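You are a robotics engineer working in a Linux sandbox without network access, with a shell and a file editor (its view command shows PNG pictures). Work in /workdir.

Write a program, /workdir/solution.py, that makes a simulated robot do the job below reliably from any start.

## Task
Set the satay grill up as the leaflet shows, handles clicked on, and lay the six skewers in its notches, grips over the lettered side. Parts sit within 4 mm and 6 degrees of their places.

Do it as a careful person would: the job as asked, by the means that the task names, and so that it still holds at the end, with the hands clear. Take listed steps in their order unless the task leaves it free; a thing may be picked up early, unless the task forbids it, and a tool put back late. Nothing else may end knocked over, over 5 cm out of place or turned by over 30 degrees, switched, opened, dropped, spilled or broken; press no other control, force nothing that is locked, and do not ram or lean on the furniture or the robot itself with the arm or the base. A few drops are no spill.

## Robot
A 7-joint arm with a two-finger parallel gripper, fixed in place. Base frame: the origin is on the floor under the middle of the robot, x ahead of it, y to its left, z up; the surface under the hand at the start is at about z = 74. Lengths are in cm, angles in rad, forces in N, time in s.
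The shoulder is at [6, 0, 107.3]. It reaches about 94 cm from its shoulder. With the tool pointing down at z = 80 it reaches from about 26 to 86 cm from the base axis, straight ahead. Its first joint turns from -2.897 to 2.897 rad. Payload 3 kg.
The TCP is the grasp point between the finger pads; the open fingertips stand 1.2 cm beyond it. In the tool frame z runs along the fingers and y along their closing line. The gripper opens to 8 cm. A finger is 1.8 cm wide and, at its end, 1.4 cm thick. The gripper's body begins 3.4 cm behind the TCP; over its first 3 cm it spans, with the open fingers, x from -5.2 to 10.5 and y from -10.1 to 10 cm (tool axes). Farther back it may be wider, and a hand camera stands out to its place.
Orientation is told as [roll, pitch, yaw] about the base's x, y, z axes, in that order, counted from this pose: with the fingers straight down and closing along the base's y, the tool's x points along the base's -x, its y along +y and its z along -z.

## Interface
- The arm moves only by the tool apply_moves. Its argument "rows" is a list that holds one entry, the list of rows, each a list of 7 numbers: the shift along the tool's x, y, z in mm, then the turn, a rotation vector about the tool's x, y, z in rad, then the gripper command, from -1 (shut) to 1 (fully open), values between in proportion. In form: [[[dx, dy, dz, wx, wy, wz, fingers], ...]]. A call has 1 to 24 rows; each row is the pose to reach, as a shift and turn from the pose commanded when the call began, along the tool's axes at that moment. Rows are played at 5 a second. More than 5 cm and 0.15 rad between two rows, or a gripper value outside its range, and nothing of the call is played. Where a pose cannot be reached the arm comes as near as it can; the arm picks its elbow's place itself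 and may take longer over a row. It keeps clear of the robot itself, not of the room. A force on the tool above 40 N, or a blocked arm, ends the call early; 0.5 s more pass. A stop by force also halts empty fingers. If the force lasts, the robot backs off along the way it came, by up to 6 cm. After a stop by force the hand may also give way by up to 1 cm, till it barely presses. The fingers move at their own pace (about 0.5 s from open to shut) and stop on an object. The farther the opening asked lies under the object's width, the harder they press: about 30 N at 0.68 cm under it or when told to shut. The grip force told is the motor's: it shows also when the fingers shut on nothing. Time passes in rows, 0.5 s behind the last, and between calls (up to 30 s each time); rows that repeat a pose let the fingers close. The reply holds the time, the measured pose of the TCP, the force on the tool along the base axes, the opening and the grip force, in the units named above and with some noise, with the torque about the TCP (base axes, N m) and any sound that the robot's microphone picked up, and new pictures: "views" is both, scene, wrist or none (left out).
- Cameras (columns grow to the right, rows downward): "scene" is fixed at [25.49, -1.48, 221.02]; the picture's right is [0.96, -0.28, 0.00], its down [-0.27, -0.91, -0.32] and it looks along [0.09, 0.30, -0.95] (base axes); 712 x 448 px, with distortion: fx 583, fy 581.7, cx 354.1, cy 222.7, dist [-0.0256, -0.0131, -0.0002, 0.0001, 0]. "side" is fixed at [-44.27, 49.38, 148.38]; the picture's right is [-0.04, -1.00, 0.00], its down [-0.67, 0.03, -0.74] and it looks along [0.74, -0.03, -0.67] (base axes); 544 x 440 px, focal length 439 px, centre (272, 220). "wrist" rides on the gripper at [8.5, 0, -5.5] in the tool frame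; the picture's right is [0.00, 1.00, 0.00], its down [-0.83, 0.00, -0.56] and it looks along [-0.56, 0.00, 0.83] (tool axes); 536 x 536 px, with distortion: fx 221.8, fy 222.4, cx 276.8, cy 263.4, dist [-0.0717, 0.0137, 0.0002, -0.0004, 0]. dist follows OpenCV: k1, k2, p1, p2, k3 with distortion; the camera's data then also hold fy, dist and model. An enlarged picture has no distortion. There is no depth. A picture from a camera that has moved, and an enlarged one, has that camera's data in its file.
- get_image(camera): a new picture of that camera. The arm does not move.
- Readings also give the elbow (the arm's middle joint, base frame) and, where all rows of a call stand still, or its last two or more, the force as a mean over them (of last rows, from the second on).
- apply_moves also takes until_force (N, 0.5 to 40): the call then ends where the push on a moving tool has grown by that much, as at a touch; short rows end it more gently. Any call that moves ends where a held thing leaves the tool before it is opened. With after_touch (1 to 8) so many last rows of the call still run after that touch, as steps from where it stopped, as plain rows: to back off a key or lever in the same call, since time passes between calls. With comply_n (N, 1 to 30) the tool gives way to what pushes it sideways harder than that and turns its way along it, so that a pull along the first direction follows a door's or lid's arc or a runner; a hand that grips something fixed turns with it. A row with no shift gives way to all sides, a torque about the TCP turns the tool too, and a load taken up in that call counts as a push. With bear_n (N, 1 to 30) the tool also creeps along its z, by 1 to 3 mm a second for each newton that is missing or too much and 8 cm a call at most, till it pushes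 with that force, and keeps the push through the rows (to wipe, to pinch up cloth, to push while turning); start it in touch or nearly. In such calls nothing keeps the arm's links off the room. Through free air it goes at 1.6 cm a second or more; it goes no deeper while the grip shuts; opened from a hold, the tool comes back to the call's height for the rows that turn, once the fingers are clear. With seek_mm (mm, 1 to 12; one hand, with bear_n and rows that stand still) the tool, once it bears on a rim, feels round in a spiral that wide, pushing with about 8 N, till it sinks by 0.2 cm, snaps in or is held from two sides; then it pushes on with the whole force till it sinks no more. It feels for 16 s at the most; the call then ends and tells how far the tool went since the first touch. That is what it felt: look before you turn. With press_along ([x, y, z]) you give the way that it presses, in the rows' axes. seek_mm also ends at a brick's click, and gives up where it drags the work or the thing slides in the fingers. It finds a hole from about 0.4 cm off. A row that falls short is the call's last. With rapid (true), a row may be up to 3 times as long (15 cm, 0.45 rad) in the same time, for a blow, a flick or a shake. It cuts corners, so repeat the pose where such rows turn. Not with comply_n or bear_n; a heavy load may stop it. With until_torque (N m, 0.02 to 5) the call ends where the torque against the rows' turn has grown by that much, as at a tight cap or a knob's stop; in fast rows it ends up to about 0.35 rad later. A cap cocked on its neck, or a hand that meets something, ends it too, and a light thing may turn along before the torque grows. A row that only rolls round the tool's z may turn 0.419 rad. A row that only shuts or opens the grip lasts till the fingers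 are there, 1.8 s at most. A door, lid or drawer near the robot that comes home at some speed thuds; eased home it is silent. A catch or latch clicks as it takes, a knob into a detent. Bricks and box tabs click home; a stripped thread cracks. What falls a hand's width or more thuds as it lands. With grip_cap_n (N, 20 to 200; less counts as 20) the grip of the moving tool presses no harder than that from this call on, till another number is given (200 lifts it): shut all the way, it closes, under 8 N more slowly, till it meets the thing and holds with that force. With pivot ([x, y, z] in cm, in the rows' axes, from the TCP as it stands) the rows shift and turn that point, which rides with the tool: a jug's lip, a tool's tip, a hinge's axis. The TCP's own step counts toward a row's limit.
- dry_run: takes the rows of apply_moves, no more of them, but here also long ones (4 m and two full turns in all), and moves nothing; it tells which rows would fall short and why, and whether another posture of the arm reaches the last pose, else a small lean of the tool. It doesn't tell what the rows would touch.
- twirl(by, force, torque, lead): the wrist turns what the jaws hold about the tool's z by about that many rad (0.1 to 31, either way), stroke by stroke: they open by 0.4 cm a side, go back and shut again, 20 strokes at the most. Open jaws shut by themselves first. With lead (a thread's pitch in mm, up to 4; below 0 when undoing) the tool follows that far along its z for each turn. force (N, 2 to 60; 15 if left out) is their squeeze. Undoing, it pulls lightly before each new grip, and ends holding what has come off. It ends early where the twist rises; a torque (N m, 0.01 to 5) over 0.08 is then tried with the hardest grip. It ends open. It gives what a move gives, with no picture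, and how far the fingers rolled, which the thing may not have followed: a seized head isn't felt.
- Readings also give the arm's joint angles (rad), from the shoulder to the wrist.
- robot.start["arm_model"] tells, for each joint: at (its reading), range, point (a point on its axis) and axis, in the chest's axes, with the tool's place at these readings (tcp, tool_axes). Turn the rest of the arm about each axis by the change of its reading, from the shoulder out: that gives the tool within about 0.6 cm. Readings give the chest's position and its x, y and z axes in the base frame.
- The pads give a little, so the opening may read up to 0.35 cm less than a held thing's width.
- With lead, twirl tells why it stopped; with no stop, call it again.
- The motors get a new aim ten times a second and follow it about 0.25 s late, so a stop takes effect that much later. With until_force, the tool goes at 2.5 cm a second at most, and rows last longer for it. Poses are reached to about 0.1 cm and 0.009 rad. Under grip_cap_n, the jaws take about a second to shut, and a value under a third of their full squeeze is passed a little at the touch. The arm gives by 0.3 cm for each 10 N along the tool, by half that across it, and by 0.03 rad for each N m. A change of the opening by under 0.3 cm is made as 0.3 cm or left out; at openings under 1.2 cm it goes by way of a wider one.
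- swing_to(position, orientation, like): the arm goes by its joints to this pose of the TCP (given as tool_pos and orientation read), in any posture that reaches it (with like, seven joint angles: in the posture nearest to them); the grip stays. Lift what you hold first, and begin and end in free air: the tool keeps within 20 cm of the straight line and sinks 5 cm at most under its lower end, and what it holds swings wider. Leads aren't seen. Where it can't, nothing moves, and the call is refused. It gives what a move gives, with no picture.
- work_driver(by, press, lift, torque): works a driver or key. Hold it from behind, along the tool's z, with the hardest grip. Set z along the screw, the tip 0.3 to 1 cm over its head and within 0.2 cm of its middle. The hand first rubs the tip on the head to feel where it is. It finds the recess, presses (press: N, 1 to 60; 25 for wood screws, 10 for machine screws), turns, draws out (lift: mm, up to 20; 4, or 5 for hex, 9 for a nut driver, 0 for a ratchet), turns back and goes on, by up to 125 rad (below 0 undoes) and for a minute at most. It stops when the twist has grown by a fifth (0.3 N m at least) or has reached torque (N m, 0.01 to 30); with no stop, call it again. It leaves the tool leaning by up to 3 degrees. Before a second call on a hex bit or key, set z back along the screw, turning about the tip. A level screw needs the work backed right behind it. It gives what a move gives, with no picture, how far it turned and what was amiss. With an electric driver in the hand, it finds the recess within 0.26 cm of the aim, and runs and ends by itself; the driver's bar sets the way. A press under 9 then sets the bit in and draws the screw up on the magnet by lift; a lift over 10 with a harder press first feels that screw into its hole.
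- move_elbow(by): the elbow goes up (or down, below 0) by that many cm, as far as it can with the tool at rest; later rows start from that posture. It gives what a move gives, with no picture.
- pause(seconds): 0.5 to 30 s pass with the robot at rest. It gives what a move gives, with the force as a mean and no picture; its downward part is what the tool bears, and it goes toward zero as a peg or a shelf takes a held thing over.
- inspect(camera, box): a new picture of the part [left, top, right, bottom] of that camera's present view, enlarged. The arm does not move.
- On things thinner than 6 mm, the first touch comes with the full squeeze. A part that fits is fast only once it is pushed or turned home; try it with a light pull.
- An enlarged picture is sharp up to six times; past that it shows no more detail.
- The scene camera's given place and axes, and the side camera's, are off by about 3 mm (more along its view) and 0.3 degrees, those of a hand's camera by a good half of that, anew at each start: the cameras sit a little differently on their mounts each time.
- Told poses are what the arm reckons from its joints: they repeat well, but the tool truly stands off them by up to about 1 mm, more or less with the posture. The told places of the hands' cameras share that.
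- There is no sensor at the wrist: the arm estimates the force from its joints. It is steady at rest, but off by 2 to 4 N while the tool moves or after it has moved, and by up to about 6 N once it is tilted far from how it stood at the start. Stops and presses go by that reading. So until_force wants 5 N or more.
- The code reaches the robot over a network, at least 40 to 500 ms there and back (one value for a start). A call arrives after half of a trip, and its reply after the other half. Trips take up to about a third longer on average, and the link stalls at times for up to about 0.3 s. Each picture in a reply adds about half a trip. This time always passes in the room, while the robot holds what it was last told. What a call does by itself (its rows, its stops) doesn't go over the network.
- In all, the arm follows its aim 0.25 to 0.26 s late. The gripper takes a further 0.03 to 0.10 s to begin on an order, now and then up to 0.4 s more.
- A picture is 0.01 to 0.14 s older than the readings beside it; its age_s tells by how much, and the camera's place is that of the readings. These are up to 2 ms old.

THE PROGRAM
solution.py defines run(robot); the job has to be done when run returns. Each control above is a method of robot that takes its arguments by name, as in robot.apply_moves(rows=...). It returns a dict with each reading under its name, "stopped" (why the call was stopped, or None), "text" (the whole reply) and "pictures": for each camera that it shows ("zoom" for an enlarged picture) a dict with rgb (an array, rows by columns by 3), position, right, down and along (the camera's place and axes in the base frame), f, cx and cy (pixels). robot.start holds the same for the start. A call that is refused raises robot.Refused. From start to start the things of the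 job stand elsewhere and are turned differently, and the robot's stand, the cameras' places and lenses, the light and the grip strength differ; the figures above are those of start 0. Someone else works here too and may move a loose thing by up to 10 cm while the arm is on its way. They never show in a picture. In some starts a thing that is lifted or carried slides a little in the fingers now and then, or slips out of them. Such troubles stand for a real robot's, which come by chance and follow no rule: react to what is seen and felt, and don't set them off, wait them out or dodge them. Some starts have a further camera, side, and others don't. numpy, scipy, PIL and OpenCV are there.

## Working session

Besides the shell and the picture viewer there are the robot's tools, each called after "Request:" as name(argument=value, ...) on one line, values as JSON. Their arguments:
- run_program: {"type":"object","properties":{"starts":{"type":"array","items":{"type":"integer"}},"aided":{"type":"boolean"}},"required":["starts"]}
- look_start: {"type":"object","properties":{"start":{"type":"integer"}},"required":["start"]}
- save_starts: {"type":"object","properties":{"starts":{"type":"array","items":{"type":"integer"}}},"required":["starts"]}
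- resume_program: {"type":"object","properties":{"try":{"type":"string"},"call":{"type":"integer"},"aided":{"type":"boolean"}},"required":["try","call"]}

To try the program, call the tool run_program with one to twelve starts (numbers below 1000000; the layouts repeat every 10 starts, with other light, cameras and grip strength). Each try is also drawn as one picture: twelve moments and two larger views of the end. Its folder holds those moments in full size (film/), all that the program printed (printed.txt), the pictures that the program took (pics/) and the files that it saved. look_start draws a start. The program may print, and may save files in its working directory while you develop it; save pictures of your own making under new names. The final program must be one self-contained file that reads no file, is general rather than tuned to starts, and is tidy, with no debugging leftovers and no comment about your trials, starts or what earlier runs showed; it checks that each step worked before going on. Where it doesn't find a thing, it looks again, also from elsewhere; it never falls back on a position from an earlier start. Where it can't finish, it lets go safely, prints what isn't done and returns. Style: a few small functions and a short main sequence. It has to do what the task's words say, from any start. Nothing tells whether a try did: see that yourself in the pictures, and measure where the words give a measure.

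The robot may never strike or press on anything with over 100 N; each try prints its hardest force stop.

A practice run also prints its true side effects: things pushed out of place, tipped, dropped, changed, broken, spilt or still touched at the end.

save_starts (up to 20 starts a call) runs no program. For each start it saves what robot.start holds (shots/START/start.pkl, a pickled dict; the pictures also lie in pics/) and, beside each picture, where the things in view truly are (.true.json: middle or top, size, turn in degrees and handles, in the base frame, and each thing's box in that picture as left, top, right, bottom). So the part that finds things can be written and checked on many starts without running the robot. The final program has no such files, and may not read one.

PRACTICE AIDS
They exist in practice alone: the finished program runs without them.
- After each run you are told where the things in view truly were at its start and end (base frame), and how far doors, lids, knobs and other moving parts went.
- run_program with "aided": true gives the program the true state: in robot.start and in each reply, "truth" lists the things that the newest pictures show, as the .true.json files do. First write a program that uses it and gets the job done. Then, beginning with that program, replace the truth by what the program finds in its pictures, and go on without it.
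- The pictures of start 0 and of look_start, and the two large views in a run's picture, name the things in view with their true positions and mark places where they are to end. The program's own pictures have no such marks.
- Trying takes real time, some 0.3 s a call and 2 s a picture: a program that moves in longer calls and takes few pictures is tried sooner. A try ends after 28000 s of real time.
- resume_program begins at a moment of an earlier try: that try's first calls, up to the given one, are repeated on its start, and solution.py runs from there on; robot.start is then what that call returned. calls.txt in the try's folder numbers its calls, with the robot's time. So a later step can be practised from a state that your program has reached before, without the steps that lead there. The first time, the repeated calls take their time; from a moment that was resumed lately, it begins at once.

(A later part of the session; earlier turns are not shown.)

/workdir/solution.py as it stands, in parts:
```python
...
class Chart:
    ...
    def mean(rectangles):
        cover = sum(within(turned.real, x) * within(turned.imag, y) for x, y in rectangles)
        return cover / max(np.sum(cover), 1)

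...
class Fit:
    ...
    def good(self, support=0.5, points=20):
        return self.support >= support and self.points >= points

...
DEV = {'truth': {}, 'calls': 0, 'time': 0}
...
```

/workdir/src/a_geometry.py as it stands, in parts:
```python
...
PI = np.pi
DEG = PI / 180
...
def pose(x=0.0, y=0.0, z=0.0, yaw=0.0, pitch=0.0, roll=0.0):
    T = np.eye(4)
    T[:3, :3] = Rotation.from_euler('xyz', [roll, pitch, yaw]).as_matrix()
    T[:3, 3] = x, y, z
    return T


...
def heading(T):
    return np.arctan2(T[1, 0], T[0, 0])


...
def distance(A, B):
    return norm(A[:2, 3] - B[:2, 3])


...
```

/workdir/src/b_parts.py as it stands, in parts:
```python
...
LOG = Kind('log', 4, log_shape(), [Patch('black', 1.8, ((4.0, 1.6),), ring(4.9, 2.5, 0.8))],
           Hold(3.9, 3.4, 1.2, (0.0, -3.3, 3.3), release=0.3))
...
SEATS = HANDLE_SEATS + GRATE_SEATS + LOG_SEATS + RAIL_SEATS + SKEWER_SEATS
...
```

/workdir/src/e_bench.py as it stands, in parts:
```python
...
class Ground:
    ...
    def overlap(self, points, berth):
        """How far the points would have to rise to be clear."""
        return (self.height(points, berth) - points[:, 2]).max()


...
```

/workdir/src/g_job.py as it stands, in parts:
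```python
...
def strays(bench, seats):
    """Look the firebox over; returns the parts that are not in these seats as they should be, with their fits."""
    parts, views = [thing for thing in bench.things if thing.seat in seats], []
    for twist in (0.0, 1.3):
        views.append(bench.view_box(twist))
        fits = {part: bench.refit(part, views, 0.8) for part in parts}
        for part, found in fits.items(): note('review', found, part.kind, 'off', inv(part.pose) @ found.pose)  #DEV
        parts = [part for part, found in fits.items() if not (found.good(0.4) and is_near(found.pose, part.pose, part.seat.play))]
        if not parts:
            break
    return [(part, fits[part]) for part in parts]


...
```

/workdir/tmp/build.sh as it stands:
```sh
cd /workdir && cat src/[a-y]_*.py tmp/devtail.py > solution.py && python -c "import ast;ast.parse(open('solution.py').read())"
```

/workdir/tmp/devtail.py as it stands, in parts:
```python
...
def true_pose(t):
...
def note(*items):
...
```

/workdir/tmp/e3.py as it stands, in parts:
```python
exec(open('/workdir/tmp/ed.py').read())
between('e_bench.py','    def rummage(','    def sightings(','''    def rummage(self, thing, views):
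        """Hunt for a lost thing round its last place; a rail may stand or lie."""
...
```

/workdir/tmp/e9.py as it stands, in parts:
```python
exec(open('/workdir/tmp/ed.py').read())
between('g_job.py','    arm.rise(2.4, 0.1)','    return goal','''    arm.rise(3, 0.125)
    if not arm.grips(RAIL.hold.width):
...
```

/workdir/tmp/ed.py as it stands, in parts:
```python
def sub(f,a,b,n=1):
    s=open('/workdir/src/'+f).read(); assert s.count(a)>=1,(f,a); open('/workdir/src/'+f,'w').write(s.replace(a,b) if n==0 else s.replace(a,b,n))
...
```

```bash
cd /workdir; ls runs/039_start81; cat tmp/stats.py | head -50; for d in runs/039_start*; do tail -1 $d/log.txt; done
```

```text
calls.txt
film
film.png
log.txt
looks.txt
pics
printed.txt
solution.py
truth.json
truths.txt
import sys,json,pickle,glob
exec(open('/workdir/src/a_geometry.py').read()+open('/workdir/src/b_parts.py').read())
sys.path.insert(0,'/workdir/tmp')
from lib0 import project
def truth(s):
    T={}
    for c in ('scene','wrist','side'):
        for t in json.load(open(f'/workdir/shots/{s}/pics/000_{c}.true.json'))['things']: T[(t['name'],tuple(t['centre']))]=t
    return list(T.values())
res={}
for s in range(20):
    d=pickle.load(open(f'/workdir/shots/{s}/start.pkl','rb')); tr=truth(s)
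    for cam in ('wrist','scene'):
        p=d['pictures'][cam]; im=p['rgb'].astype(float); H,W=im.shape[:2]
        def col(P):
            P=np.atleast_2d(P); uv=project(p,P).round().astype(int)
            ok=(uv[:,0]>=0)&(uv[:,0]<W)&(uv[:,1]>=0)&(uv[:,1]<(320 if cam=='wrist' else H))&(unit(P-p['position'])@p['along']>0.6)
            return im[uv[ok,1],uv[ok,0]]
        out={}
        for t in tr:
            T=pose(*t['centre'],np.radians(t['yaw'])); n=t['name']; L=np.linspace(-1,1,9)
            def add(k,pts): out.setdefault(k,[]).append(col(apply(T,pts)))
            if n=='charcoal log': add('log',[(0,3*l,1) for l in L]); add('table',[(4,3*l,-1.7) for l in L]+[(-4,3*l,-1.7) for l in L])
            if n=='grill handle': add('handle',[(0,3*l,0.6) for l in L])
            if n=='grill firebox': add('lining',[(9*l,0,-2.5) for l in L]); add('table',[(12*l,15,-5.1) for l in L])
            if n=='notched rail': add('wood',[(6*l,k,-1.8) for l in L for k in (-1.2,1.2)])
            if 'skewer' in n:
                add('grip',[(0,-9.2+1.5*l,0.3) for l in L]); add('stick',[(0,-4.7+1.5*l,0) for l in L])
                if t['foot_top_z'][0]>74.5: add('board',[(2.3,-5+l,-0.7) for l in L])
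        m={k:np.median(np.vstack(v),0) for k,v in out.items() if len(np.vstack(v))>4}
        if 'table' in m:
            res.setdefault((cam,'tableabs'),[]).append(m['table'])
            for k in m: res.setdefault((cam,k),[]).append(m[k]/m['table'])
for k,v in res.items():
    v=np.array(v); f=np.c_[np.log(v.mean(1)),np.log(v[:,0]/v[:,1]),np.log(v[:,1]/v[:,2])]
    print(k,len(v),*[np.percentile(f[:,i],[5,50,95]).round(2) for i in range(3)])
[503 774s] END worst 0.27 log-4 [0. 0. 0.] a0 t120; shri11 [0. 0.3 0.] a0 t0
[478 805s] END worst 0.33 vege-7 [0. 0.3 0.] a0 t0; shri2 [0. 0.3 0.] a0 t0
[586 861s] END worst 0.18 log4 [-0.1 0. 0.] a0 t120
[466 682s] END worst 0.24
[423 582s] END worst 0.21
[484 652s] END worst 0.17
[528 776s] END worst 0.24
[432 684s] END worst 0.23
[524 972s] END worst 0.19 log-9 [0. -0.1 0.] a-1 t120; log4 [-0.1 0.1 0.] a0 t120
[445 630s] END worst 0.16 log-9 [0.1 0. 0.] a-4 t0
[445 702s] END worst 0.26 log9 [0. -0.3 0.] a0 t0
[479 681s] END worst 0.22
```

```bash
cd /workdir; cat > tmp/endstats.py <<'EOF'
import sys,json,glob
src=open('/workdir/solution.py').read() if len(sys.argv)<2 or True else ''
exec(open('/workdir/src/a_geometry.py').read()+open('/workdir/src/b_parts.py').read())
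exec(open('/workdir/tmp/devtail.py').read().split('def note(')[0])
res={}
for run in sys.argv[1:]:
  for d in sorted(glob.glob(f'/workdir/runs/{run}_start*')):
    try: L=[json.loads(l) for l in open(d+'/truths.txt')]
    except Exception: continue
    if 'END worst' not in open(d+'/log.txt').read(): continue
    tr=[]
    for c,T in L[::-1][:6]:
        pass
    tr=L[-1][1]
    B=[true_pose(t)[1] for t in tr if 'firebox' in t['name']]
    if not B: continue
    B=B[0]
    sk=[(true_pose(t)) for t in tr if 'skewer' in t['name']]
    if sk and np.mean([np.sin(heading(T)-heading(B)) for k,T in sk])<0: B=B@pose(yaw=PI)
    row=[]
    for i,seat in enumerate(SEATS):
        P=seat.place.copy()
        if seat.kind is LOG: P[0, 3] = np.sign(P[0, 3]) * (9.3 if abs(P[0, 3]) > 6 else 3.9)
        c=[(T,t) for t in tr for k,T in [true_pose(t)] if k is seat.kind]
        if not c: continue
        T,t=min(c,key=lambda p:distance(p[0],B@P))
        e=(inv(B)@T)[:3,3]-P[:3,3]; a=((heading(T)-heading(B@P))/DEG+seat.kind.period/DEG/2)%(seat.kind.period/DEG)-seat.kind.period/DEG/2
        if norm(e)<1: res.setdefault(f'{i} {seat.kind.name[:6]} {P[0,3]:.0f},{P[1,3]:.0f}',[]).append([*e,a])
for k,v in res.items():
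    v=np.array(v); print(k,len(v),'mean',v.mean(0).round(2),'sd',v.std(0).round(2),'max',np.abs(v).max(0).round(2))
EOF
python tmp/endstats.py 039; grep -E "review|NUDGE" runs/039_start81/log.txt | grep -E "skewer" | tail -24 | cut -c1-190
```

```text
0 handle -16,0 12 mean [0.03 0.05 0.05 0.25] sd [0.04 0.08 0.   0.6 ] max [0.07 0.15 0.05 1.  ]
1 handle 16,0 12 mean [ 0.01 -0.02  0.05  0.  ] sd [0.04 0.1  0.   0.82] max [0.09 0.17 0.05 1.  ]
2 grate 0,0 12 mean [-0.01  0.02 -0.05 -0.17] sd [0.04 0.08 0.   0.37] max [0.07 0.14 0.05 1.  ]
3 log -9,0 12 mean [-0.04 -0.02 -0.   -0.42] sd [0.06 0.09 0.   1.26] max [0.13 0.2  0.   4.  ]
4 log 9,0 12 mean [ 0.05 -0.03 -0.   -0.17] sd [0.05 0.11 0.   0.55] max [0.16 0.26 0.   1.  ]
5 log -4,0 12 mean [ 0.06 -0.03 -0.   -0.17] sd [0.06 0.06 0.   0.37] max [0.15 0.13 0.   1.  ]
6 log 4,0 12 mean [-0.05 -0.03 -0.    0.  ] sd [0.07 0.07 0.   0.41] max [0.15 0.14 0.   1.  ]
7 rail 0,-6 12 mean [ 0.01  0.03  0.   -0.08] sd [0.08 0.06 0.   0.28] max [0.16 0.1  0.   1.  ]
8 rail 0,6 12 mean [ 0.09 -0.02  0.    0.  ] sd [0.08 0.07 0.   0.  ] max [0.19 0.12 0.   0.  ]
9 vegeta -7,0 12 mean [ 0.02  0.07 -0.05 -0.17] sd [0.03 0.11 0.   0.37] max [0.07 0.33 0.05 1.  ]
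10 shrimp -11,0 12 mean [ 0.02  0.07 -0.05 -0.42] sd [0.03 0.12 0.   0.49] max [0.06 0.23 0.05 1.  ]
11 shrimp -2,0 12 mean [ 0.04  0.07 -0.05 -0.33] sd [0.04 0.05 0.   0.47] max [0.11 0.14 0.05 1.  ]
12 vegeta 7,0 12 mean [ 0.04  0.01 -0.05 -0.33] sd [0.03 0.1  0.   0.47] max [0.09 0.24 0.05 1.  ]
13 shrimp 2,0 12 mean [ 0.03  0.04 -0.05 -0.17] sd [0.06 0.11 0.   0.37] max [0.11 0.29 0.05 1.  ]
14 shrimp 11,0 12 mean [ 0.03  0.05 -0.05 -0.5 ] sd [0.05 0.11 0.   0.5 ] max [0.1  0.26 0.05 1.  ]
[373 645s] review [51.36 38.18 85.1 42.95 0.07 0.] s=0.94 n=171 err=[0. 0. 0.1 -0.1] vegetable skewer off [0.14 -0.06 0.04 0.27 0.07 0.]
[397 681s] review [54.33 34.77 85.1 42.14 -0.27 0.] s=0.97 n=80 err=[0. -0.1 0.1 0.1] shrimp skewer off [0.1 -0.1 0.04 -0.66 -0.27 0.]
[397 681s] review [48.05 41.25 85.13 42.42 -0.08 0.] s=0.95 n=79 err=[0. -0.1 0.1 -0.6] shrimp skewer off [-0.1 -0.08 0.07 -0.37 -0.08 0.]
[397 681s] review [51.35 38.17 85.12 42.91 0.19 0.] s=0.98 n=86 err=[0. 0. 0.1 -0.1] vegetable skewer off [0.23 -0.07 0.05 0.11 0.19 0.]
[399 685s] review [51.35 38.19 85.07 42.84 0.06 0.] s=0.94 n=171 err=[0. 0. 0.1 -0.2] vegetable skewer off [0.13 -0.05 0.01 0.15 0.06 0.]
[424 722s] review [54.33 34.78 85.09 42.05 -0.25 0.] s=0.96 n=80 err=[0. 0. 0.1 0.1] shrimp skewer off [0.09 -0.08 0.04 -0.76 -0.25 0.]
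[424 722s] review [48.04 41.26 85.12 42.37 -0.03 0.] s=0.91 n=81 err=[0. -0.1 0.1 0.4] shrimp skewer off [-0.11 -0.05 0.06 -0.45 -0.03 0.]
[424 722s] review [60.29 28.1 85.09 42.86 -0.08 0.] s=0.96 n=79 err=[-0.1 -0.1 0.1 -0.1] vegetable skewer off [-0.07 -0.04 0.03 0.04 -0.08 0.]
[424 722s] review [51.35 38.19 85.11 42.79 0.14 0.] s=0.97 n=86 err=[-0.1 -0.1 0.1 -0.2] vegetable skewer off [0.22 -0.06 0.05 -0.02 0.14 0.]
[426 726s] review [51.36 38.2 85.1 42.76 0.1 0.] s=0.94 n=171 err=[-0.1 -0.1 0.1 -0.2] vegetable skewer off [0.14 -0.04 0.05 0.06 0.1 0.]
[449 760s] review [54.34 34.77 85.09 42.05 -0.25 0.] s=0.97 n=80 err=[0. -0.1 0.1 0.1] shrimp skewer off [0.09 -0.08 0.03 -0.77 -0.25 0.]
[449 760s] review [57.5 31.61 85.07 43.03 -0.18 -0.01] s=0.96 n=82 err=[0. -0.1 0.1 0.] shrimp skewer off [0.26 -0.05 0.02 0.21 -0.18 0.]
[449 760s] review [48.05 41.26 85.09 42.41 0.01 0.] s=0.93 n=81 err=[0. -0.1 0.1 0.4] shrimp skewer off [-0.11 -0.05 0.04 -0.42 0.01 0.]
[449 760s] review [60.3 28.11 85.09 42.93 -0.16 0.] s=0.95 n=78 err=[0. -0.1 0.1 -0.1] vegetable skewer off [-0.07 -0.02 0.03 0.11 -0.16 0.]
[449 760s] review [51.37 38.18 85.11 42.78 0.13 0.] s=0.96 n=86 err=[-0.1 -0.1 0.1 -0.2] vegetable skewer off [0.22 -0.06 0.06 -0.04 0.13 0.]
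[451 764s] review [57.48 31.62 85.2 43.01 0.07 -0.01] s=0.93 n=173 err=[-0.1 -0.1 0.2 0.] shrimp skewer off [0.18 -0.02 0.15 0.32 0.07 0.]
[451 764s] review [51.39 38.19 85.13 42.77 0.13 0.] s=0.93 n=169 err=[-0.1 -0.1 0.1 -0.2] vegetable skewer off [0.15 -0.06 0.08 0.08 0.13 0.]
[476 801s] review [63.44 24.89 85.13 42.61 0.47 0.] s=0.91 n=84 err=[0. -0.2 0.1 -0.4] shrimp skewer off [0.07 -0.04 0.07 -0.18 0.47 0.]
[476 801s] review [54.31 34.77 85.09 42.07 -0.21 0.] s=0.96 n=81 err=[0. 0. 0.1 0.1] shrimp skewer off [0.08 -0.08 0.03 -0.72 -0.21 0.]
[476 801s] review [57.43 31.56 85.11 43.05 -0.07 -0.01] s=0.95 n=85 err=[-0.1 -0.1 0.1 0.1] shrimp skewer off [0.18 -0.05 0.05 0.26 -0.07 0.]
[476 801s] review [48.02 41.24 85.13 42.46 0.14 0.] s=0.93 n=85 err=[0. -0.1 0.1 0.5] shrimp skewer off [-0.15 -0.06 0.07 -0.33 0.14 0.]
[476 801s] review [60.3 28.08 85.08 42.74 -0.03 0.] s=0.94 n=80 err=[-0.1 -0.2 0.1 -0.3] vegetable skewer off [-0.08 -0.07 0.02 -0.05 -0.03 0.]
[476 801s] review [51.34 38.18 85.12 42.77 0.13 0.] s=0.98 n=85 err=[-0.1 -0.1 0.1 -0.2] vegetable skewer off [0.21 -0.07 0.07 -0.01 0.13 0.]
[478 805s] review [51.35 38.2 85.1 42.71 -0.01 0.] s=0.93 n=171 err=[-0.1 -0.1 0.1 -0.3] vegetable skewer off [0.12 -0.06 0.05 0.01 -0.01 0.]
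```

```bash
cd /workdir; cp -r src old/src_v4; python - <<'EOF'
exec(open('/workdir/tmp/ed.py').read())
print(open('/workdir/tmp/ed.py').read())
EOF
```

```text
def sub(f,a,b,n=1):
    s=open('/workdir/src/'+f).read(); assert s.count(a)>=1,(f,a); open('/workdir/src/'+f,'w').write(s.replace(a,b) if n==0 else s.replace(a,b,n))
def between(f,a,b,new):
    s=open('/workdir/src/'+f).read(); i=s.index(a); j=s.index(b,i+1) if b else len(s); open('/workdir/src/'+f,'w').write(s[:i]+new+s[j:])
```

```bash
cd /workdir; python - <<'EOF'
exec(open('/workdir/tmp/ed.py').read())
sub('g_job.py','''        if not parts:
            break
    return [(part''','''        if all(fits[part].good(0.85) for part in parts):
            break
    return [(part''')
sub('g_job.py','''"""Look the firebox over; returns the parts that are not in these seats as they should be, with their fits."""''',
 '''"""Look the firebox over, twice if in doubt; returns the parts that are off these seats, with their fits."""''')
sub('e_bench.py','''- points[:, 2]).max()''','''- points[:, 2]).max(initial=-np.inf)''')
EOF
cat > tmp/final.sh <<'EOF'
cd /workdir && cat src/[a-y]_*.py | grep -v '#DEV$' > solution.py && python -c "import ast;ast.parse(open('solution.py').read())" && ! grep -n -E "DEV|note\b|note_|dev_|six\(|open\(" solution.py
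EOF
sh tmp/final.sh; python -m pyflakes solution.py 2>&1 | head; wc solution.py; awk 'length>130' solution.py | wc -l; awk 'length>120' solution.py | wc -l; sh tmp/build.sh
```

```text
python3.13: No module named pyflakes
 1517  8610 70580 solution.py
7
39
```

Request:
run_program(starts=[90,91,92,93,94,95,96,99,100,101,102,103], aided=true)

```text
start 90: the program ran to its end; ended at 736 s after 510 calls; force stops 0; side effects: none; picture: runs/040_start90/film.png
truly, at the start (base frame, cm): grill firebox middle [39.8, 41.1, 79.1], turned -46.0 degrees; fire grate middle [20.2, 57.0, 76.2], turned 46.0 degrees; charcoal log middle [9.3, 65.1, 75.7], turned 103.0 degrees; charcoal log middle [36.2, 80.6, 75.7], turned 87.0 degrees; charcoal log middle [12.3, 75.1, 75.7], turned -147.0 degrees; charcoal log middle [23.5, 80.1, 75.7], turned 25.0 degrees; notched rail middle [27.5, 29.0, 76.3], turned -41.0 degrees; notched rail middle [30.3, 32.3, 76.3], turned -41.0 degrees; shrimp skewer middle [47.5, 7.2, 75.4], turned -123.0 degrees; vegetable skewer middle [72.4, 19.7, 75.6], turned -150.0 degrees; shrimp skewer middle [56.6, 9.7, 75.5], turned 45.0 degrees; shrimp skewer middle [60.2, 13.3, 75.5], turned 45.0 degrees; vegetable skewer middle [67.7, 38.6, 74.8], turned -143.0 degrees; shrimp skewer middle [63.8, 16.9, 75.5], turned 45.0 degrees; grill handle middle [-5.2, 65.8, 75.2], turned -88.0 degrees; grill handle middle [3.4, 53.8, 75.2], turned 150.0 degrees
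truly, at the end (base frame, cm): grill firebox middle [39.8, 41.1, 79.1], turned -46.0 degrees; fire grate middle [39.8, 41.2, 80.4], turned -46.0 degrees; charcoal log middle [33.4, 47.8, 80.5], turned 133.0 degrees; charcoal log middle [42.4, 38.3, 80.5], turned 135.0 degrees; charcoal log middle [46.3, 34.3, 80.5], turned 134.0 degrees; charcoal log middle [37.1, 43.8, 80.5], turned -46.0 degrees; notched rail middle [35.2, 36.8, 84.0], turned 134.0 degrees; notched rail middle [44.5, 45.4, 84.0], turned 134.0 degrees; shrimp skewer middle [30.3, 47.6, 85.0], turned -46.0 degrees; vegetable skewer middle [33.4, 44.3, 85.0], turned -46.0 degrees; shrimp skewer middle [36.6, 41.2, 85.0], turned -46.0 degrees; shrimp skewer middle [39.6, 37.8, 85.0], turned -46.0 degrees; vegetable skewer middle [42.7, 34.5, 85.0], turned -46.0 degrees; shrimp skewer middle [46.0, 31.4, 85.0], turned -46.0 degrees; grill handle middle [51.2, 29.4, 81.7], turned -46.0 degrees; grill handle middle [28.4, 52.8, 81.7], turned 134.0 degrees
Trying again: the rail does not go into its place

start 91: the program ran to its end; ended at 696 s after 464 calls; force stops 0; side effects: none; picture: runs/040_start91/film.png
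truly, at the start (base frame, cm): grill firebox middle [55.6, 33.3, 79.1], turned -47.0 degrees; fire grate middle [35.1, 54.7, 76.2], turned 60.0 degrees; charcoal log middle [18.4, 62.1, 75.7], turned -41.0 degrees; charcoal log middle [37.6, 77.9, 75.7], turned -71.0 degrees; charcoal log middle [22.8, 72.0, 75.7], turned 49.0 degrees; charcoal log middle [55.1, 50.7, 75.7], turned -134.0 degrees; notched rail middle [42.2, 22.3, 76.3], turned -46.0 degrees; notched rail middle [45.4, 25.4, 76.3], turned -46.0 degrees; shrimp skewer middle [64.1, -4.0, 75.1], turned -128.0 degrees; vegetable skewer middle [81.6, 13.4, 75.6], turned 45.0 degrees; shrimp skewer middle [70.7, 2.6, 75.5], turned 45.0 degrees; shrimp skewer middle [74.4, 6.2, 75.5], turned 45.0 degrees; vegetable skewer middle [86.1, 15.4, 75.6], turned -132.0 degrees; shrimp skewer middle [78.0, 9.8, 75.5], turned 45.0 degrees; grill handle middle [9.8, 56.2, 75.2], turned 31.0 degrees; grill handle middle [18.1, 44.9, 75.2], turned 59.0 degrees
truly, at the end (base frame, cm): grill firebox middle [55.6, 33.3, 79.1], turned -47.0 degrees; fire grate middle [55.6, 33.3, 80.4], turned -48.0 degrees; charcoal log middle [49.4, 40.2, 80.5], turned 133.0 degrees; charcoal log middle [58.1, 30.4, 80.5], turned -47.0 degrees; charcoal log middle [62.0, 26.4, 80.5], turned -47.0 degrees; charcoal log middle [53.0, 36.3, 80.5], turned 133.0 degrees; notched rail middle [51.1, 29.0, 84.0], turned 133.0 degrees; notched rail middle [60.2, 37.6, 84.0], turned 133.0 degrees; shrimp skewer middle [46.4, 40.0, 85.0], turned -47.0 degrees; vegetable skewer middle [58.6, 26.8, 85.0], turned -47.0 degrees; shrimp skewer middle [52.4, 33.4, 85.0], turned -47.0 degrees; shrimp skewer middle [55.3, 30.0, 85.0], turned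 -47.0 degrees; vegetable skewer middle [49.3, 36.7, 85.0], turned -47.0 degrees; shrimp skewer middle [61.6, 23.5, 85.0], turned -47.0 degrees; grill handle middle [66.7, 21.3, 81.7], turned -48.0 degrees; grill handle middle [44.6, 45.3, 81.7], turned -47.0 degrees

start 92: the program ran to its end; ended at 921 s after 565 calls; force stops 0; side effects: none; picture: runs/040_start92/film.png
truly, at the start (base frame, cm): grill firebox middle [46.8, 34.4, 79.1], turned -51.0 degrees; fire grate middle [28.2, 53.8, 76.2], turned 49.0 degrees; charcoal log middle [5.3, 55.6, 75.7], turned -61.0 degrees; charcoal log middle [43.1, 79.4, 75.7], turned -140.0 degrees; charcoal log middle [37.4, 74.4, 75.7], turned -138.0 degrees; charcoal log middle [58.0, 48.3, 75.7], turned 3.0 degrees; notched rail middle [37.1, 17.5, 76.3], turned -50.0 degrees; notched rail middle [40.4, 20.3, 76.3], turned -50.0 degrees; shrimp skewer middle [58.3, -5.4, 75.1], turned -142.0 degrees; vegetable skewer middle [75.6, 11.9, 75.6], turned 40.0 degrees; shrimp skewer middle [63.8, 2.1, 75.5], turned 40.0 degrees; shrimp skewer middle [67.7, 5.4, 75.5], turned 40.0 degrees; vegetable skewer middle [72.2, 37.4, 74.8], turned -136.0 degrees; shrimp skewer middle [71.7, 8.7, 75.5], turned 40.0 degrees; grill handle middle [16.0, 39.3, 75.2], turned 79.0 degrees; grill handle middle [17.9, 60.5, 75.2], turned 118.0 degrees
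truly, at the end (base frame, cm): grill firebox middle [46.9, 34.4, 79.1], turned -51.0 degrees; fire grate middle [46.9, 34.3, 80.4], turned -51.0 degrees; charcoal log middle [41.0, 41.6, 80.5], turned -51.0 degrees; charcoal log middle [49.3, 31.3, 80.5], turned 128.0 degrees; charcoal log middle [44.5, 37.3, 80.5], turned 128.0 degrees; charcoal log middle [52.7, 27.0, 80.5], turned -52.0 degrees; notched rail middle [41.9, 30.5, 84.0], turned 129.0 degrees; notched rail middle [51.9, 38.2, 84.0], turned 129.0 degrees; shrimp skewer middle [52.1, 24.2, 85.0], turned -52.0 degrees; vegetable skewer middle [40.8, 38.2, 85.0], turned -52.0 degrees; shrimp skewer middle [38.0, 41.6, 85.0], turned -52.0 degrees; shrimp skewer middle [43.6, 34.6, 85.0], turned -52.0 degrees; vegetable skewer middle [49.3, 27.6, 85.0], turned -52.0 degrees; shrimp skewer middle [46.4, 31.1, 85.0], turned -52.0 degrees; grill handle middle [36.7, 47.1, 81.7], turned -51.0 degrees; grill handle middle [57.0, 21.6, 81.7], turned 128.0 degrees
Trying again: the arm was stopped on its way (stopped in row 3: the held thing left the tool; the commanded pose is now the measured one)
Trying again: the arm was stopped on its way (stopped in row 3: the held thing left the tool; the commanded pose is now the measured one)
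Trying again: the arm was stopped on its way (stopped in row 3: the held thing left the tool; the commanded pose is now the measured one)

start 93: the program ran to its end; ended at 680 s after 470 calls; force stops 0; side effects: none; picture: runs/040_start93/film.png
truly, at the start (base frame, cm): grill firebox middle [52.0, 14.6, 79.1], turned -92.0 degrees; fire grate middle [53.0, 41.7, 76.2], turned 0.0 degrees; charcoal log middle [44.6, 60.5, 75.7], turned -143.0 degrees; charcoal log middle [71.4, 31.9, 75.7], turned 77.0 degrees; charcoal log middle [56.3, 57.8, 75.7], turned -175.0 degrees; charcoal log middle [66.7, 57.7, 75.7], turned 74.0 degrees; notched rail middle [35.3, 18.3, 76.3], turned -91.0 degrees; notched rail middle [39.7, 18.2, 76.3], turned -91.0 degrees; shrimp skewer middle [36.0, -12.8, 75.5], turned 2.0 degrees; vegetable skewer middle [69.2, 13.7, 74.8], turned -163.0 degrees; shrimp skewer middle [42.3, -18.3, 75.5], turned -3.0 degrees; shrimp skewer middle [47.4, -18.5, 75.5], turned -3.0 degrees; vegetable skewer middle [60.3, -21.4, 75.6], turned 2.0 degrees; shrimp skewer middle [52.5, -18.7, 75.5], turned -3.0 degrees; grill handle middle [34.5, 48.6, 75.2], turned -21.0 degrees; grill handle middle [33.1, 63.1, 75.2], turned 53.0 degrees
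truly, at the end (base frame, cm): grill firebox middle [52.0, 14.7, 79.1], turned -92.0 degrees; fire grate middle [52.0, 14.8, 80.4], turned -92.0 degrees; charcoal log middle [52.3, 24.1, 80.5], turned 88.0 degrees; charcoal log middle [51.7, 5.4, 80.5], turned -93.0 degrees; charcoal log middle [52.1, 18.5, 80.5], turned 88.0 degrees; charcoal log middle [51.9, 10.8, 80.5], turned -92.0 degrees; notched rail middle [45.7, 15.0, 84.0], turned -92.0 degrees; notched rail middle [58.3, 14.7, 84.0], turned -92.0 degrees; shrimp skewer middle [50.1, 26.1, 85.0], turned -92.0 degrees; vegetable skewer middle [49.4, 8.1, 85.0], turned -92.0 degrees; shrimp skewer middle [49.8, 17.1, 85.0], turned -92.0 degrees; shrimp skewer middle [49.6, 12.6, 85.0], turned -92.0 degrees; vegetable skewer middle [49.8, 21.6, 85.0], turned -92.0 degrees; shrimp skewer middle [49.4, 3.6, 85.0], turned -92.0 degrees; grill handle middle [52.5, 31.0, 81.7], turned -92.0 degrees; grill handle middle [51.5, -1.6, 81.7], turned -91.0 degrees
Trying again: the log is not where it was

start 94: the program ran to its end; ended at 628 s after 474 calls; force stops 0; side effects: none; picture: runs/040_start94/film.png
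truly, at the start (base frame, cm): grill firebox middle [58.7, 22.5, 79.1], turned -41.0 degrees; fire grate middle [37.7, 39.0, 76.2], turned 48.0 degrees; charcoal log middle [16.9, 55.0, 75.7], turned -80.0 degrees; charcoal log middle [42.0, 71.8, 75.7], turned -67.0 degrees; charcoal log middle [33.5, 63.1, 75.7], turned 123.0 degrees; charcoal log middle [29.2, 50.2, 75.7], turned -68.0 degrees; notched rail middle [42.2, 8.3, 76.3], turned -49.0 degrees; notched rail middle [45.5, 11.2, 76.3], turned -49.0 degrees; shrimp skewer middle [61.3, -14.3, 75.2], turned -135.0 degrees; vegetable skewer middle [82.6, -1.9, 75.6], turned 45.0 degrees; shrimp skewer middle [71.8, -12.7, 75.5], turned 45.0 degrees; shrimp skewer middle [75.4, -9.1, 75.5], turned 45.0 degrees; vegetable skewer middle [86.2, 1.7, 75.6], turned 45.0 degrees; shrimp skewer middle [79.0, -5.5, 75.5], turned 45.0 degrees; grill handle middle [13.9, 40.1, 75.2], turned -78.0 degrees; grill handle middle [25.9, 24.2, 75.2], turned -106.0 degrees
truly, at the end (base frame, cm): grill firebox middle [58.7, 22.5, 79.1], turned -41.0 degrees; fire grate middle [58.7, 22.6, 80.4], turned 139.0 degrees; charcoal log middle [65.7, 16.5, 80.5], turned -41.0 degrees; charcoal log middle [61.6, 20.0, 80.5], turned -41.0 degrees; charcoal log middle [55.8, 25.1, 80.5], turned 139.0 degrees; charcoal log middle [51.7, 28.6, 80.5], turned 138.0 degrees; notched rail middle [54.6, 17.8, 84.0], turned 139.0 degrees; notched rail middle [62.7, 27.4, 84.0], turned 139.0 degrees; shrimp skewer middle [48.6, 28.1, 85.0], turned -41.0 degrees; vegetable skewer middle [52.0, 25.2, 85.0], turned -40.0 degrees; shrimp skewer middle [55.4, 22.2, 85.0], turned -40.0 degrees; shrimp skewer middle [58.9, 19.3, 85.0], turned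 -40.0 degrees; vegetable skewer middle [62.3, 16.4, 85.0], turned -40.0 degrees; shrimp skewer middle [65.7, 13.5, 85.0], turned -41.0 degrees; grill handle middle [71.0, 11.9, 81.7], turned -40.0 degrees; grill handle middle [46.4, 33.2, 81.7], turned 140.0 degrees
Trying again: the arm was stopped on its way (stopped in row 11: the held thing left the tool; the commanded pose is now the measured one)

start 95: the program ran to its end; ended at 432 s after 328 calls; force stops 1, the hardest at 40 N; side effects: none; picture: runs/040_start95/film.png
truly, at the start (base frame, cm): grill firebox middle [47.7, 41.4, 79.1], turned -40.0 degrees; fire grate middle [31.5, 60.9, 76.2], turned 46.0 degrees; charcoal log middle [5.0, 70.5, 75.7], turned -13.0 degrees; charcoal log middle [19.4, 74.0, 75.7], turned -112.0 degrees; charcoal log middle [51.3, 59.7, 75.7], turned -41.0 degrees; charcoal log middle [44.1, 78.2, 75.7], turned -141.0 degrees; notched rail middle [33.6, 29.8, 76.3], turned -44.0 degrees; notched rail middle [36.6, 33.0, 76.3], turned -44.0 degrees; shrimp skewer middle [60.2, 1.9, 75.5], turned 45.0 degrees; vegetable skewer middle [74.5, 16.4, 75.6], turned 45.0 degrees; shrimp skewer middle [63.8, 5.5, 75.5], turned 45.0 degrees; shrimp skewer middle [67.3, 9.2, 75.5], turned 45.0 degrees; vegetable skewer middle [82.7, 22.6, 75.4], turned -103.0 degrees; shrimp skewer middle [70.9, 12.8, 75.5], turned 45.0 degrees; grill handle middle [9.2, 56.0, 75.2], turned 76.0 degrees; grill handle middle [18.1, 43.9, 75.2], turned 54.0 degrees
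truly, at the end (base frame, cm): grill firebox middle [47.7, 41.4, 79.1], turned -40.0 degrees; fire grate middle [31.5, 60.9, 76.2], turned 46.0 degrees; charcoal log middle [5.0, 70.5, 75.7], turned -13.0 degrees; charcoal log middle [19.4, 74.0, 75.7], turned -112.0 degrees; charcoal log middle [51.3, 59.7, 75.7], turned -41.0 degrees; charcoal log middle [44.1, 78.2, 75.7], turned -141.0 degrees; notched rail middle [33.6, 29.8, 76.3], turned -44.0 degrees; notched rail middle [36.6, 33.0, 76.3], turned -44.0 degrees; shrimp skewer middle [60.2, 1.9, 75.5], turned 45.0 degrees; vegetable skewer middle [74.5, 16.4, 75.6], turned 45.0 degrees; shrimp skewer middle [63.8, 5.5, 75.5], turned 45.0 degrees; shrimp skewer middle [67.3, 9.2, 75.5], turned 45.0 degrees; vegetable skewer middle [82.7, 22.6, 75.4], turned -103.0 degrees; shrimp skewer middle [70.9, 12.8, 75.5], turned 45.0 degrees; grill handle middle [9.3, 56.3, 75.2], turned 76.0 degrees; grill handle middle [36.1, 52.0, 82.9], turned 140.0 degrees
Trying again: the arm was stopped on its way (stopped in row 1: the held thing left the tool; the commanded pose is now the measured one)
Trying again: a handle does not click on
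Trying again: no handle could be brought within grasp
Trying again: the handle does not go into its place
Trying again: the handle does not go into its place
Trying again: the handle does not go into its place
Trying again: the handle does not go into its place
Stopped: the handle does not go into its place. Not in place: handle, handle, grate, log, log, log, log, rail, rail, vegetable skewer, shrimp skewer, shrimp skewer, vegetable skewer, shrimp skewer, shrimp skewer

start 96: the program ran to its end; ended at 748 s after 524 calls; force stops 0; side effects: none; picture: runs/040_start96/film.png
truly, at the start (base frame, cm): grill firebox middle [41.5, 40.5, 79.1], turned -42.0 degrees; fire grate middle [22.1, 59.9, 76.2], turned 45.0 degrees; charcoal log middle [3.5, 70.9, 75.7], turned -31.0 degrees; charcoal log middle [16.2, 75.3, 75.7], turned -101.0 degrees; charcoal log middle [37.6, 74.4, 75.7], turned -124.0 degrees; charcoal log middle [25.2, 83.9, 75.7], turned 138.0 degrees; notched rail middle [26.3, 30.0, 76.3], turned -47.0 degrees; notched rail middle [29.5, 33.0, 76.3], turned -47.0 degrees; shrimp skewer middle [50.6, 1.2, 75.2], turned 38.0 degrees; vegetable skewer middle [67.2, 19.7, 75.6], turned 47.0 degrees; shrimp skewer middle [56.7, 8.5, 75.5], turned 47.0 degrees; shrimp skewer middle [60.2, 12.2, 75.5], turned 47.0 degrees; vegetable skewer middle [62.1, 40.7, 74.8], turned -116.0 degrees; shrimp skewer middle [63.7, 16.0, 75.5], turned 47.0 degrees; grill handle middle [2.3, 54.5, 75.2], turned 54.0 degrees; grill handle middle [10.6, 44.1, 75.2], turned 67.0 degrees
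truly, at the end (base frame, cm): grill firebox middle [41.5, 40.5, 79.1], turned -42.0 degrees; fire grate middle [41.6, 40.5, 80.4], turned -43.0 degrees; charcoal log middle [34.6, 46.8, 80.5], turned -42.0 degrees; charcoal log middle [48.4, 34.3, 80.5], turned 138.0 degrees; charcoal log middle [38.6, 43.2, 80.5], turned 137.0 degrees; charcoal log middle [44.4, 37.9, 80.5], turned 139.0 degrees; notched rail middle [37.3, 35.8, 84.0], turned 138.0 degrees; notched rail middle [45.8, 45.1, 84.0], turned 138.0 degrees; shrimp skewer middle [31.6, 46.3, 85.0], turned -42.0 degrees; vegetable skewer middle [34.9, 43.4, 85.0], turned -43.0 degrees; shrimp skewer middle [38.3, 40.3, 85.0], turned -43.0 degrees; shrimp skewer middle [41.7, 37.3, 85.0], turned -42.0 degrees; vegetable skewer middle [44.9, 34.3, 85.0], turned -43.0 degrees; shrimp skewer middle [48.2, 31.1, 85.0], turned -43.0 degrees; grill handle middle [53.5, 29.5, 81.7], turned -43.0 degrees; grill handle middle [29.4, 51.5, 81.7], turned -42.0 degrees
Trying again: the shrimp skewer is not where it was

start 99: the program ran to its end; ended at 715 s after 456 calls; force stops 0; side effects: none; picture: runs/040_start99/film.png
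truly, at the start (base frame, cm): grill firebox middle [39.6, 45.7, 79.1], turned 137.0 degrees; fire grate middle [15.9, 58.4, 76.2], turned 41.0 degrees; charcoal log middle [-11.6, 60.9, 75.7], turned 38.0 degrees; charcoal log middle [-1.9, 75.0, 75.7], turned 41.0 degrees; charcoal log middle [35.2, 78.9, 75.7], turned 78.0 degrees; charcoal log middle [17.1, 80.9, 75.7], turned -49.0 degrees; notched rail middle [23.8, 24.9, 76.3], turned -44.0 degrees; notched rail middle [26.9, 28.0, 76.3], turned -44.0 degrees; shrimp skewer middle [46.9, 5.8, 75.5], turned 45.0 degrees; vegetable skewer middle [61.2, 20.3, 75.6], turned 45.0 degrees; shrimp skewer middle [50.5, 9.4, 75.5], turned 45.0 degrees; shrimp skewer middle [54.0, 13.0, 75.5], turned 45.0 degrees; vegetable skewer middle [75.8, 29.5, 74.9], turned 101.0 degrees; shrimp skewer middle [57.6, 16.7, 75.5], turned 45.0 degrees; grill handle middle [6.2, 63.3, 75.2], turned 143.0 degrees; grill handle middle [21.5, 41.7, 75.2], turned -137.0 degrees
truly, at the end (base frame, cm): grill firebox middle [39.6, 45.7, 79.1], turned 137.0 degrees; fire grate middle [39.6, 45.8, 80.4], turned 137.0 degrees; charcoal log middle [46.4, 39.2, 80.5], turned -42.0 degrees; charcoal log middle [32.8, 52.2, 80.5], turned 137.0 degrees; charcoal log middle [36.8, 48.4, 80.5], turned 137.0 degrees; charcoal log middle [42.4, 43.1, 80.5], turned 137.0 degrees; notched rail middle [43.8, 50.3, 84.0], turned -43.0 degrees; notched rail middle [35.2, 41.2, 84.0], turned -43.0 degrees; shrimp skewer middle [49.3, 39.7, 85.0], turned 136.0 degrees; vegetable skewer middle [46.0, 42.8, 85.0], turned 136.0 degrees; shrimp skewer middle [42.8, 45.9, 85.0], turned 136.0 degrees; shrimp skewer middle [39.5, 49.0, 85.0], turned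 136.0 degrees; vegetable skewer middle [36.3, 52.1, 85.0], turned 136.0 degrees; shrimp skewer middle [33.0, 55.2, 85.0], turned 136.0 degrees; grill handle middle [51.4, 34.5, 81.7], turned -42.0 degrees; grill handle middle [27.7, 56.9, 81.7], turned -44.0 degrees
Trying again: the arm was stopped on its way (stopped in row 3: the held thing left the tool; the commanded pose is now the measured one)

start 100: the program ran to its end; ended at 805 s after 463 calls; force stops 0; side effects: none; picture: runs/040_start100/film.png
truly, at the start (base frame, cm): grill firebox middle [39.8, 41.1, 79.1], turned -46.0 degrees; fire grate middle [20.2, 57.0, 76.2], turned 46.0 degrees; charcoal log middle [9.3, 65.1, 75.7], turned 103.0 degrees; charcoal log middle [36.2, 80.6, 75.7], turned 87.0 degrees; charcoal log middle [12.3, 75.1, 75.7], turned -147.0 degrees; charcoal log middle [23.5, 80.1, 75.7], turned 25.0 degrees; notched rail middle [27.5, 29.0, 76.3], turned -41.0 degrees; notched rail middle [30.4, 32.3, 76.3], turned -41.0 degrees; shrimp skewer middle [47.5, 7.2, 75.4], turned -123.0 degrees; vegetable skewer middle [72.4, 19.7, 75.6], turned -150.0 degrees; shrimp skewer middle [56.6, 9.7, 75.5], turned 45.0 degrees; shrimp skewer middle [60.2, 13.3, 75.5], turned 45.0 degrees; vegetable skewer middle [67.7, 38.6, 74.8], turned -143.0 degrees; shrimp skewer middle [63.8, 16.9, 75.5], turned 45.0 degrees; grill handle middle [-5.2, 65.8, 75.2], turned -88.0 degrees; grill handle middle [3.4, 53.8, 75.2], turned 150.0 degrees
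truly, at the end (base frame, cm): grill firebox middle [39.8, 41.1, 79.1], turned -46.0 degrees; fire grate middle [39.9, 41.0, 80.4], turned -46.0 degrees; charcoal log middle [33.2, 47.7, 80.5], turned 134.0 degrees; charcoal log middle [42.5, 38.3, 80.5], turned 134.0 degrees; charcoal log middle [46.3, 34.4, 80.5], turned -46.0 degrees; charcoal log middle [37.1, 43.8, 80.5], turned -46.0 degrees; notched rail middle [35.4, 36.6, 84.0], turned 134.0 degrees; notched rail middle [44.3, 45.5, 84.0], turned 134.0 degrees; shrimp skewer middle [30.4, 47.5, 85.0], turned -45.0 degrees; vegetable skewer middle [33.4, 44.3, 85.0], turned -46.0 degrees; shrimp skewer middle [36.7, 41.2, 85.0], turned -45.0 degrees; shrimp skewer middle [39.8, 37.9, 85.0], turned -45.0 degrees; vegetable skewer middle [42.8, 34.5, 85.0], turned -45.0 degrees; shrimp skewer middle [46.1, 31.5, 85.0], turned -46.0 degrees; grill handle middle [51.2, 29.4, 81.7], turned -46.0 degrees; grill handle middle [28.4, 52.8, 81.7], turned 135.0 degrees

start 101: the program ran to its end; ended at 894 s after 510 calls; force stops 0; side effects: none; picture: runs/040_start101/film.png
truly, at the start (base frame, cm): grill firebox middle [55.6, 33.3, 79.1], turned -47.0 degrees; fire grate middle [35.1, 54.7, 76.2], turned 60.0 degrees; charcoal log middle [18.4, 62.1, 75.7], turned -41.0 degrees; charcoal log middle [37.6, 77.9, 75.7], turned -71.0 degrees; charcoal log middle [22.8, 72.0, 75.7], turned 49.0 degrees; charcoal log middle [55.1, 50.7, 75.7], turned -134.0 degrees; notched rail middle [42.2, 22.3, 76.3], turned -46.0 degrees; notched rail middle [45.4, 25.4, 76.3], turned -46.0 degrees; shrimp skewer middle [64.1, -4.0, 75.1], turned -128.0 degrees; vegetable skewer middle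 [81.6, 13.4, 75.6], turned 45.0 degrees; shrimp skewer middle [70.7, 2.6, 75.5], turned 45.0 degrees; shrimp skewer middle [74.4, 6.2, 75.5], turned 45.0 degrees; vegetable skewer middle [86.1, 15.4, 75.6], turned -132.0 degrees; shrimp skewer middle [78.0, 9.8, 75.5], turned 45.0 degrees; grill handle middle [9.8, 56.2, 75.2], turned 31.0 degrees; grill handle middle [18.1, 44.9, 75.2], turned 59.0 degrees
truly, at the end (base frame, cm): grill firebox middle [55.6, 33.3, 79.1], turned -47.0 degrees; fire grate middle [55.7, 33.3, 80.4], turned -47.0 degrees; charcoal log middle [49.3, 40.1, 80.5], turned -46.0 degrees; charcoal log middle [58.2, 30.5, 80.5], turned -47.0 degrees; charcoal log middle [62.0, 26.4, 80.5], turned -48.0 degrees; charcoal log middle [53.0, 36.2, 80.5], turned 132.0 degrees; notched rail middle [51.0, 29.0, 84.0], turned 132.0 degrees; notched rail middle [60.3, 37.6, 84.0], turned 133.0 degrees; shrimp skewer middle [46.3, 40.0, 85.0], turned -48.0 degrees; vegetable skewer middle [58.5, 26.8, 85.0], turned -47.0 degrees; shrimp skewer middle [52.2, 33.2, 85.0], turned -47.0 degrees; shrimp skewer middle [55.4, 30.0, 85.0], turned -47.0 degrees; vegetable skewer middle [49.3, 36.7, 85.0], turned -48.0 degrees; shrimp skewer middle [61.4, 23.4, 85.0], turned -48.0 degrees; grill handle middle [66.7, 21.3, 81.7], turned -47.0 degrees; grill handle middle [44.6, 45.3, 81.7], turned -47.0 degrees
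Trying again: the arm was stopped on its way (stopped in row 11: the held thing left the tool; the commanded pose is now the measured one)

start 102: the program ran to its end; ended at 767 s after 529 calls; force stops 1, the hardest at 40 N; side effects: none; picture: runs/040_start102/film.png
truly, at the start (base frame, cm): grill firebox middle [46.8, 34.4, 79.1], turned -51.0 degrees; fire grate middle [28.2, 53.8, 76.2], turned 49.0 degrees; charcoal log middle [5.3, 55.6, 75.7], turned -61.0 degrees; charcoal log middle [43.1, 79.4, 75.7], turned -140.0 degrees; charcoal log middle [37.4, 74.4, 75.7], turned -138.0 degrees; charcoal log middle [58.0, 48.3, 75.7], turned 3.0 degrees; notched rail middle [37.1, 17.5, 76.3], turned -50.0 degrees; notched rail middle [40.5, 20.3, 76.3], turned -50.0 degrees; shrimp skewer middle [58.3, -5.4, 75.1], turned -142.0 degrees; vegetable skewer middle [75.6, 11.9, 75.6], turned 40.0 degrees; shrimp skewer middle [63.8, 2.1, 75.5], turned 40.0 degrees; shrimp skewer middle [67.7, 5.4, 75.5], turned 40.0 degrees; vegetable skewer middle [72.3, 37.4, 74.8], turned -136.0 degrees; shrimp skewer middle [71.7, 8.6, 75.5], turned 40.0 degrees; grill handle middle [16.0, 39.3, 75.2], turned 79.0 degrees; grill handle middle [17.9, 60.5, 75.2], turned 118.0 degrees
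truly, at the end (base frame, cm): grill firebox middle [46.9, 34.4, 79.1], turned -51.0 degrees; fire grate middle [46.8, 34.3, 80.4], turned -52.0 degrees; charcoal log middle [41.0, 41.7, 80.5], turned -51.0 degrees; charcoal log middle [49.3, 31.3, 80.5], turned 129.0 degrees; charcoal log middle [44.5, 37.4, 80.5], turned 129.0 degrees; charcoal log middle [52.6, 27.1, 80.5], turned -51.0 degrees; notched rail middle [42.0, 30.4, 84.0], turned 129.0 degrees; notched rail middle [51.8, 38.2, 84.0], turned 129.0 degrees; shrimp skewer middle [54.7, 0.0, 74.7], turned -151.0 degrees; vegetable skewer middle [40.8, 38.1, 85.0], turned -52.0 degrees; shrimp skewer middle [38.0, 41.7, 85.0], turned -52.0 degrees; shrimp skewer middle [43.7, 34.7, 85.0], turned -52.0 degrees; vegetable skewer middle [49.3, 27.6, 85.0], turned -52.0 degrees; shrimp skewer middle [46.5, 31.2, 85.0], turned -52.0 degrees; grill handle middle [36.7, 47.1, 81.7], turned -51.0 degrees; grill handle middle [57.0, 21.6, 81.7], turned 129.0 degrees
Trying again: the fingers met something beside the shrimp skewer
Trying again: the fingers met something beside the shrimp skewer
Trying again: the fingers met something beside the shrimp skewer
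Trying again: the fingers met something beside the shrimp skewer
Trying again: the fingers met something beside the shrimp skewer
Trying again: the fingers met something beside the shrimp skewer
Trying again: the fingers met something beside the shrimp skewer
Stopped: the fingers met something beside the shrimp skewer. Not in place: shrimp skewer

start 103: the program ran to its end; ended at 711 s after 501 calls; force stops 0; side effects: none; picture: runs/040_start103/film.png
truly, at the start (base frame, cm): grill firebox middle [52.0, 14.6, 79.1], turned -92.0 degrees; fire grate middle [53.0, 41.7, 76.2], turned 0.0 degrees; charcoal log middle [44.5, 60.5, 75.7], turned -143.0 degrees; charcoal log middle [71.4, 32.0, 75.7], turned 77.0 degrees; charcoal log middle [56.3, 57.9, 75.7], turned -175.0 degrees; charcoal log middle [66.7, 57.7, 75.7], turned 74.0 degrees; notched rail middle [35.3, 18.3, 76.3], turned -91.0 degrees; notched rail middle [39.7, 18.2, 76.3], turned -91.0 degrees; shrimp skewer middle [36.0, -12.8, 75.5], turned 2.0 degrees; vegetable skewer middle [69.2, 13.7, 74.8], turned -163.0 degrees; shrimp skewer middle [42.3, -18.3, 75.5], turned -3.0 degrees; shrimp skewer middle [47.4, -18.5, 75.5], turned -3.0 degrees; vegetable skewer middle [60.3, -21.4, 75.6], turned 2.0 degrees; shrimp skewer middle [52.5, -18.7, 75.5], turned -3.0 degrees; grill handle middle [34.4, 48.6, 75.2], turned -21.0 degrees; grill handle middle [33.1, 63.1, 75.2], turned 53.0 degrees
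truly, at the end (base frame, cm): grill firebox middle [52.0, 14.6, 79.1], turned -92.0 degrees; fire grate middle [51.9, 14.7, 80.4], turned -92.0 degrees; charcoal log middle [52.3, 24.0, 80.5], turned 87.0 degrees; charcoal log middle [51.7, 5.3, 80.5], turned -92.0 degrees; charcoal log middle [52.1, 18.6, 80.5], turned 89.0 degrees; charcoal log middle [52.0, 10.9, 80.5], turned -93.0 degrees; notched rail middle [45.7, 14.8, 84.0], turned -92.0 degrees; notched rail middle [58.3, 14.3, 84.0], turned 88.0 degrees; shrimp skewer middle [50.0, 25.9, 85.0], turned -92.0 degrees; vegetable skewer middle [49.5, 7.9, 85.0], turned -92.0 degrees; shrimp skewer middle [49.8, 16.9, 85.0], turned -92.0 degrees; shrimp skewer middle [49.4, 12.5, 85.0], turned -92.0 degrees; vegetable skewer middle [49.9, 21.4, 85.0], turned -92.0 degrees; shrimp skewer middle [49.3, 3.5, 85.0], turned -92.0 degrees; grill handle middle [52.5, 30.9, 81.7], turned -92.0 degrees; grill handle middle [51.6, -1.7, 81.7], turned -92.0 degrees
```

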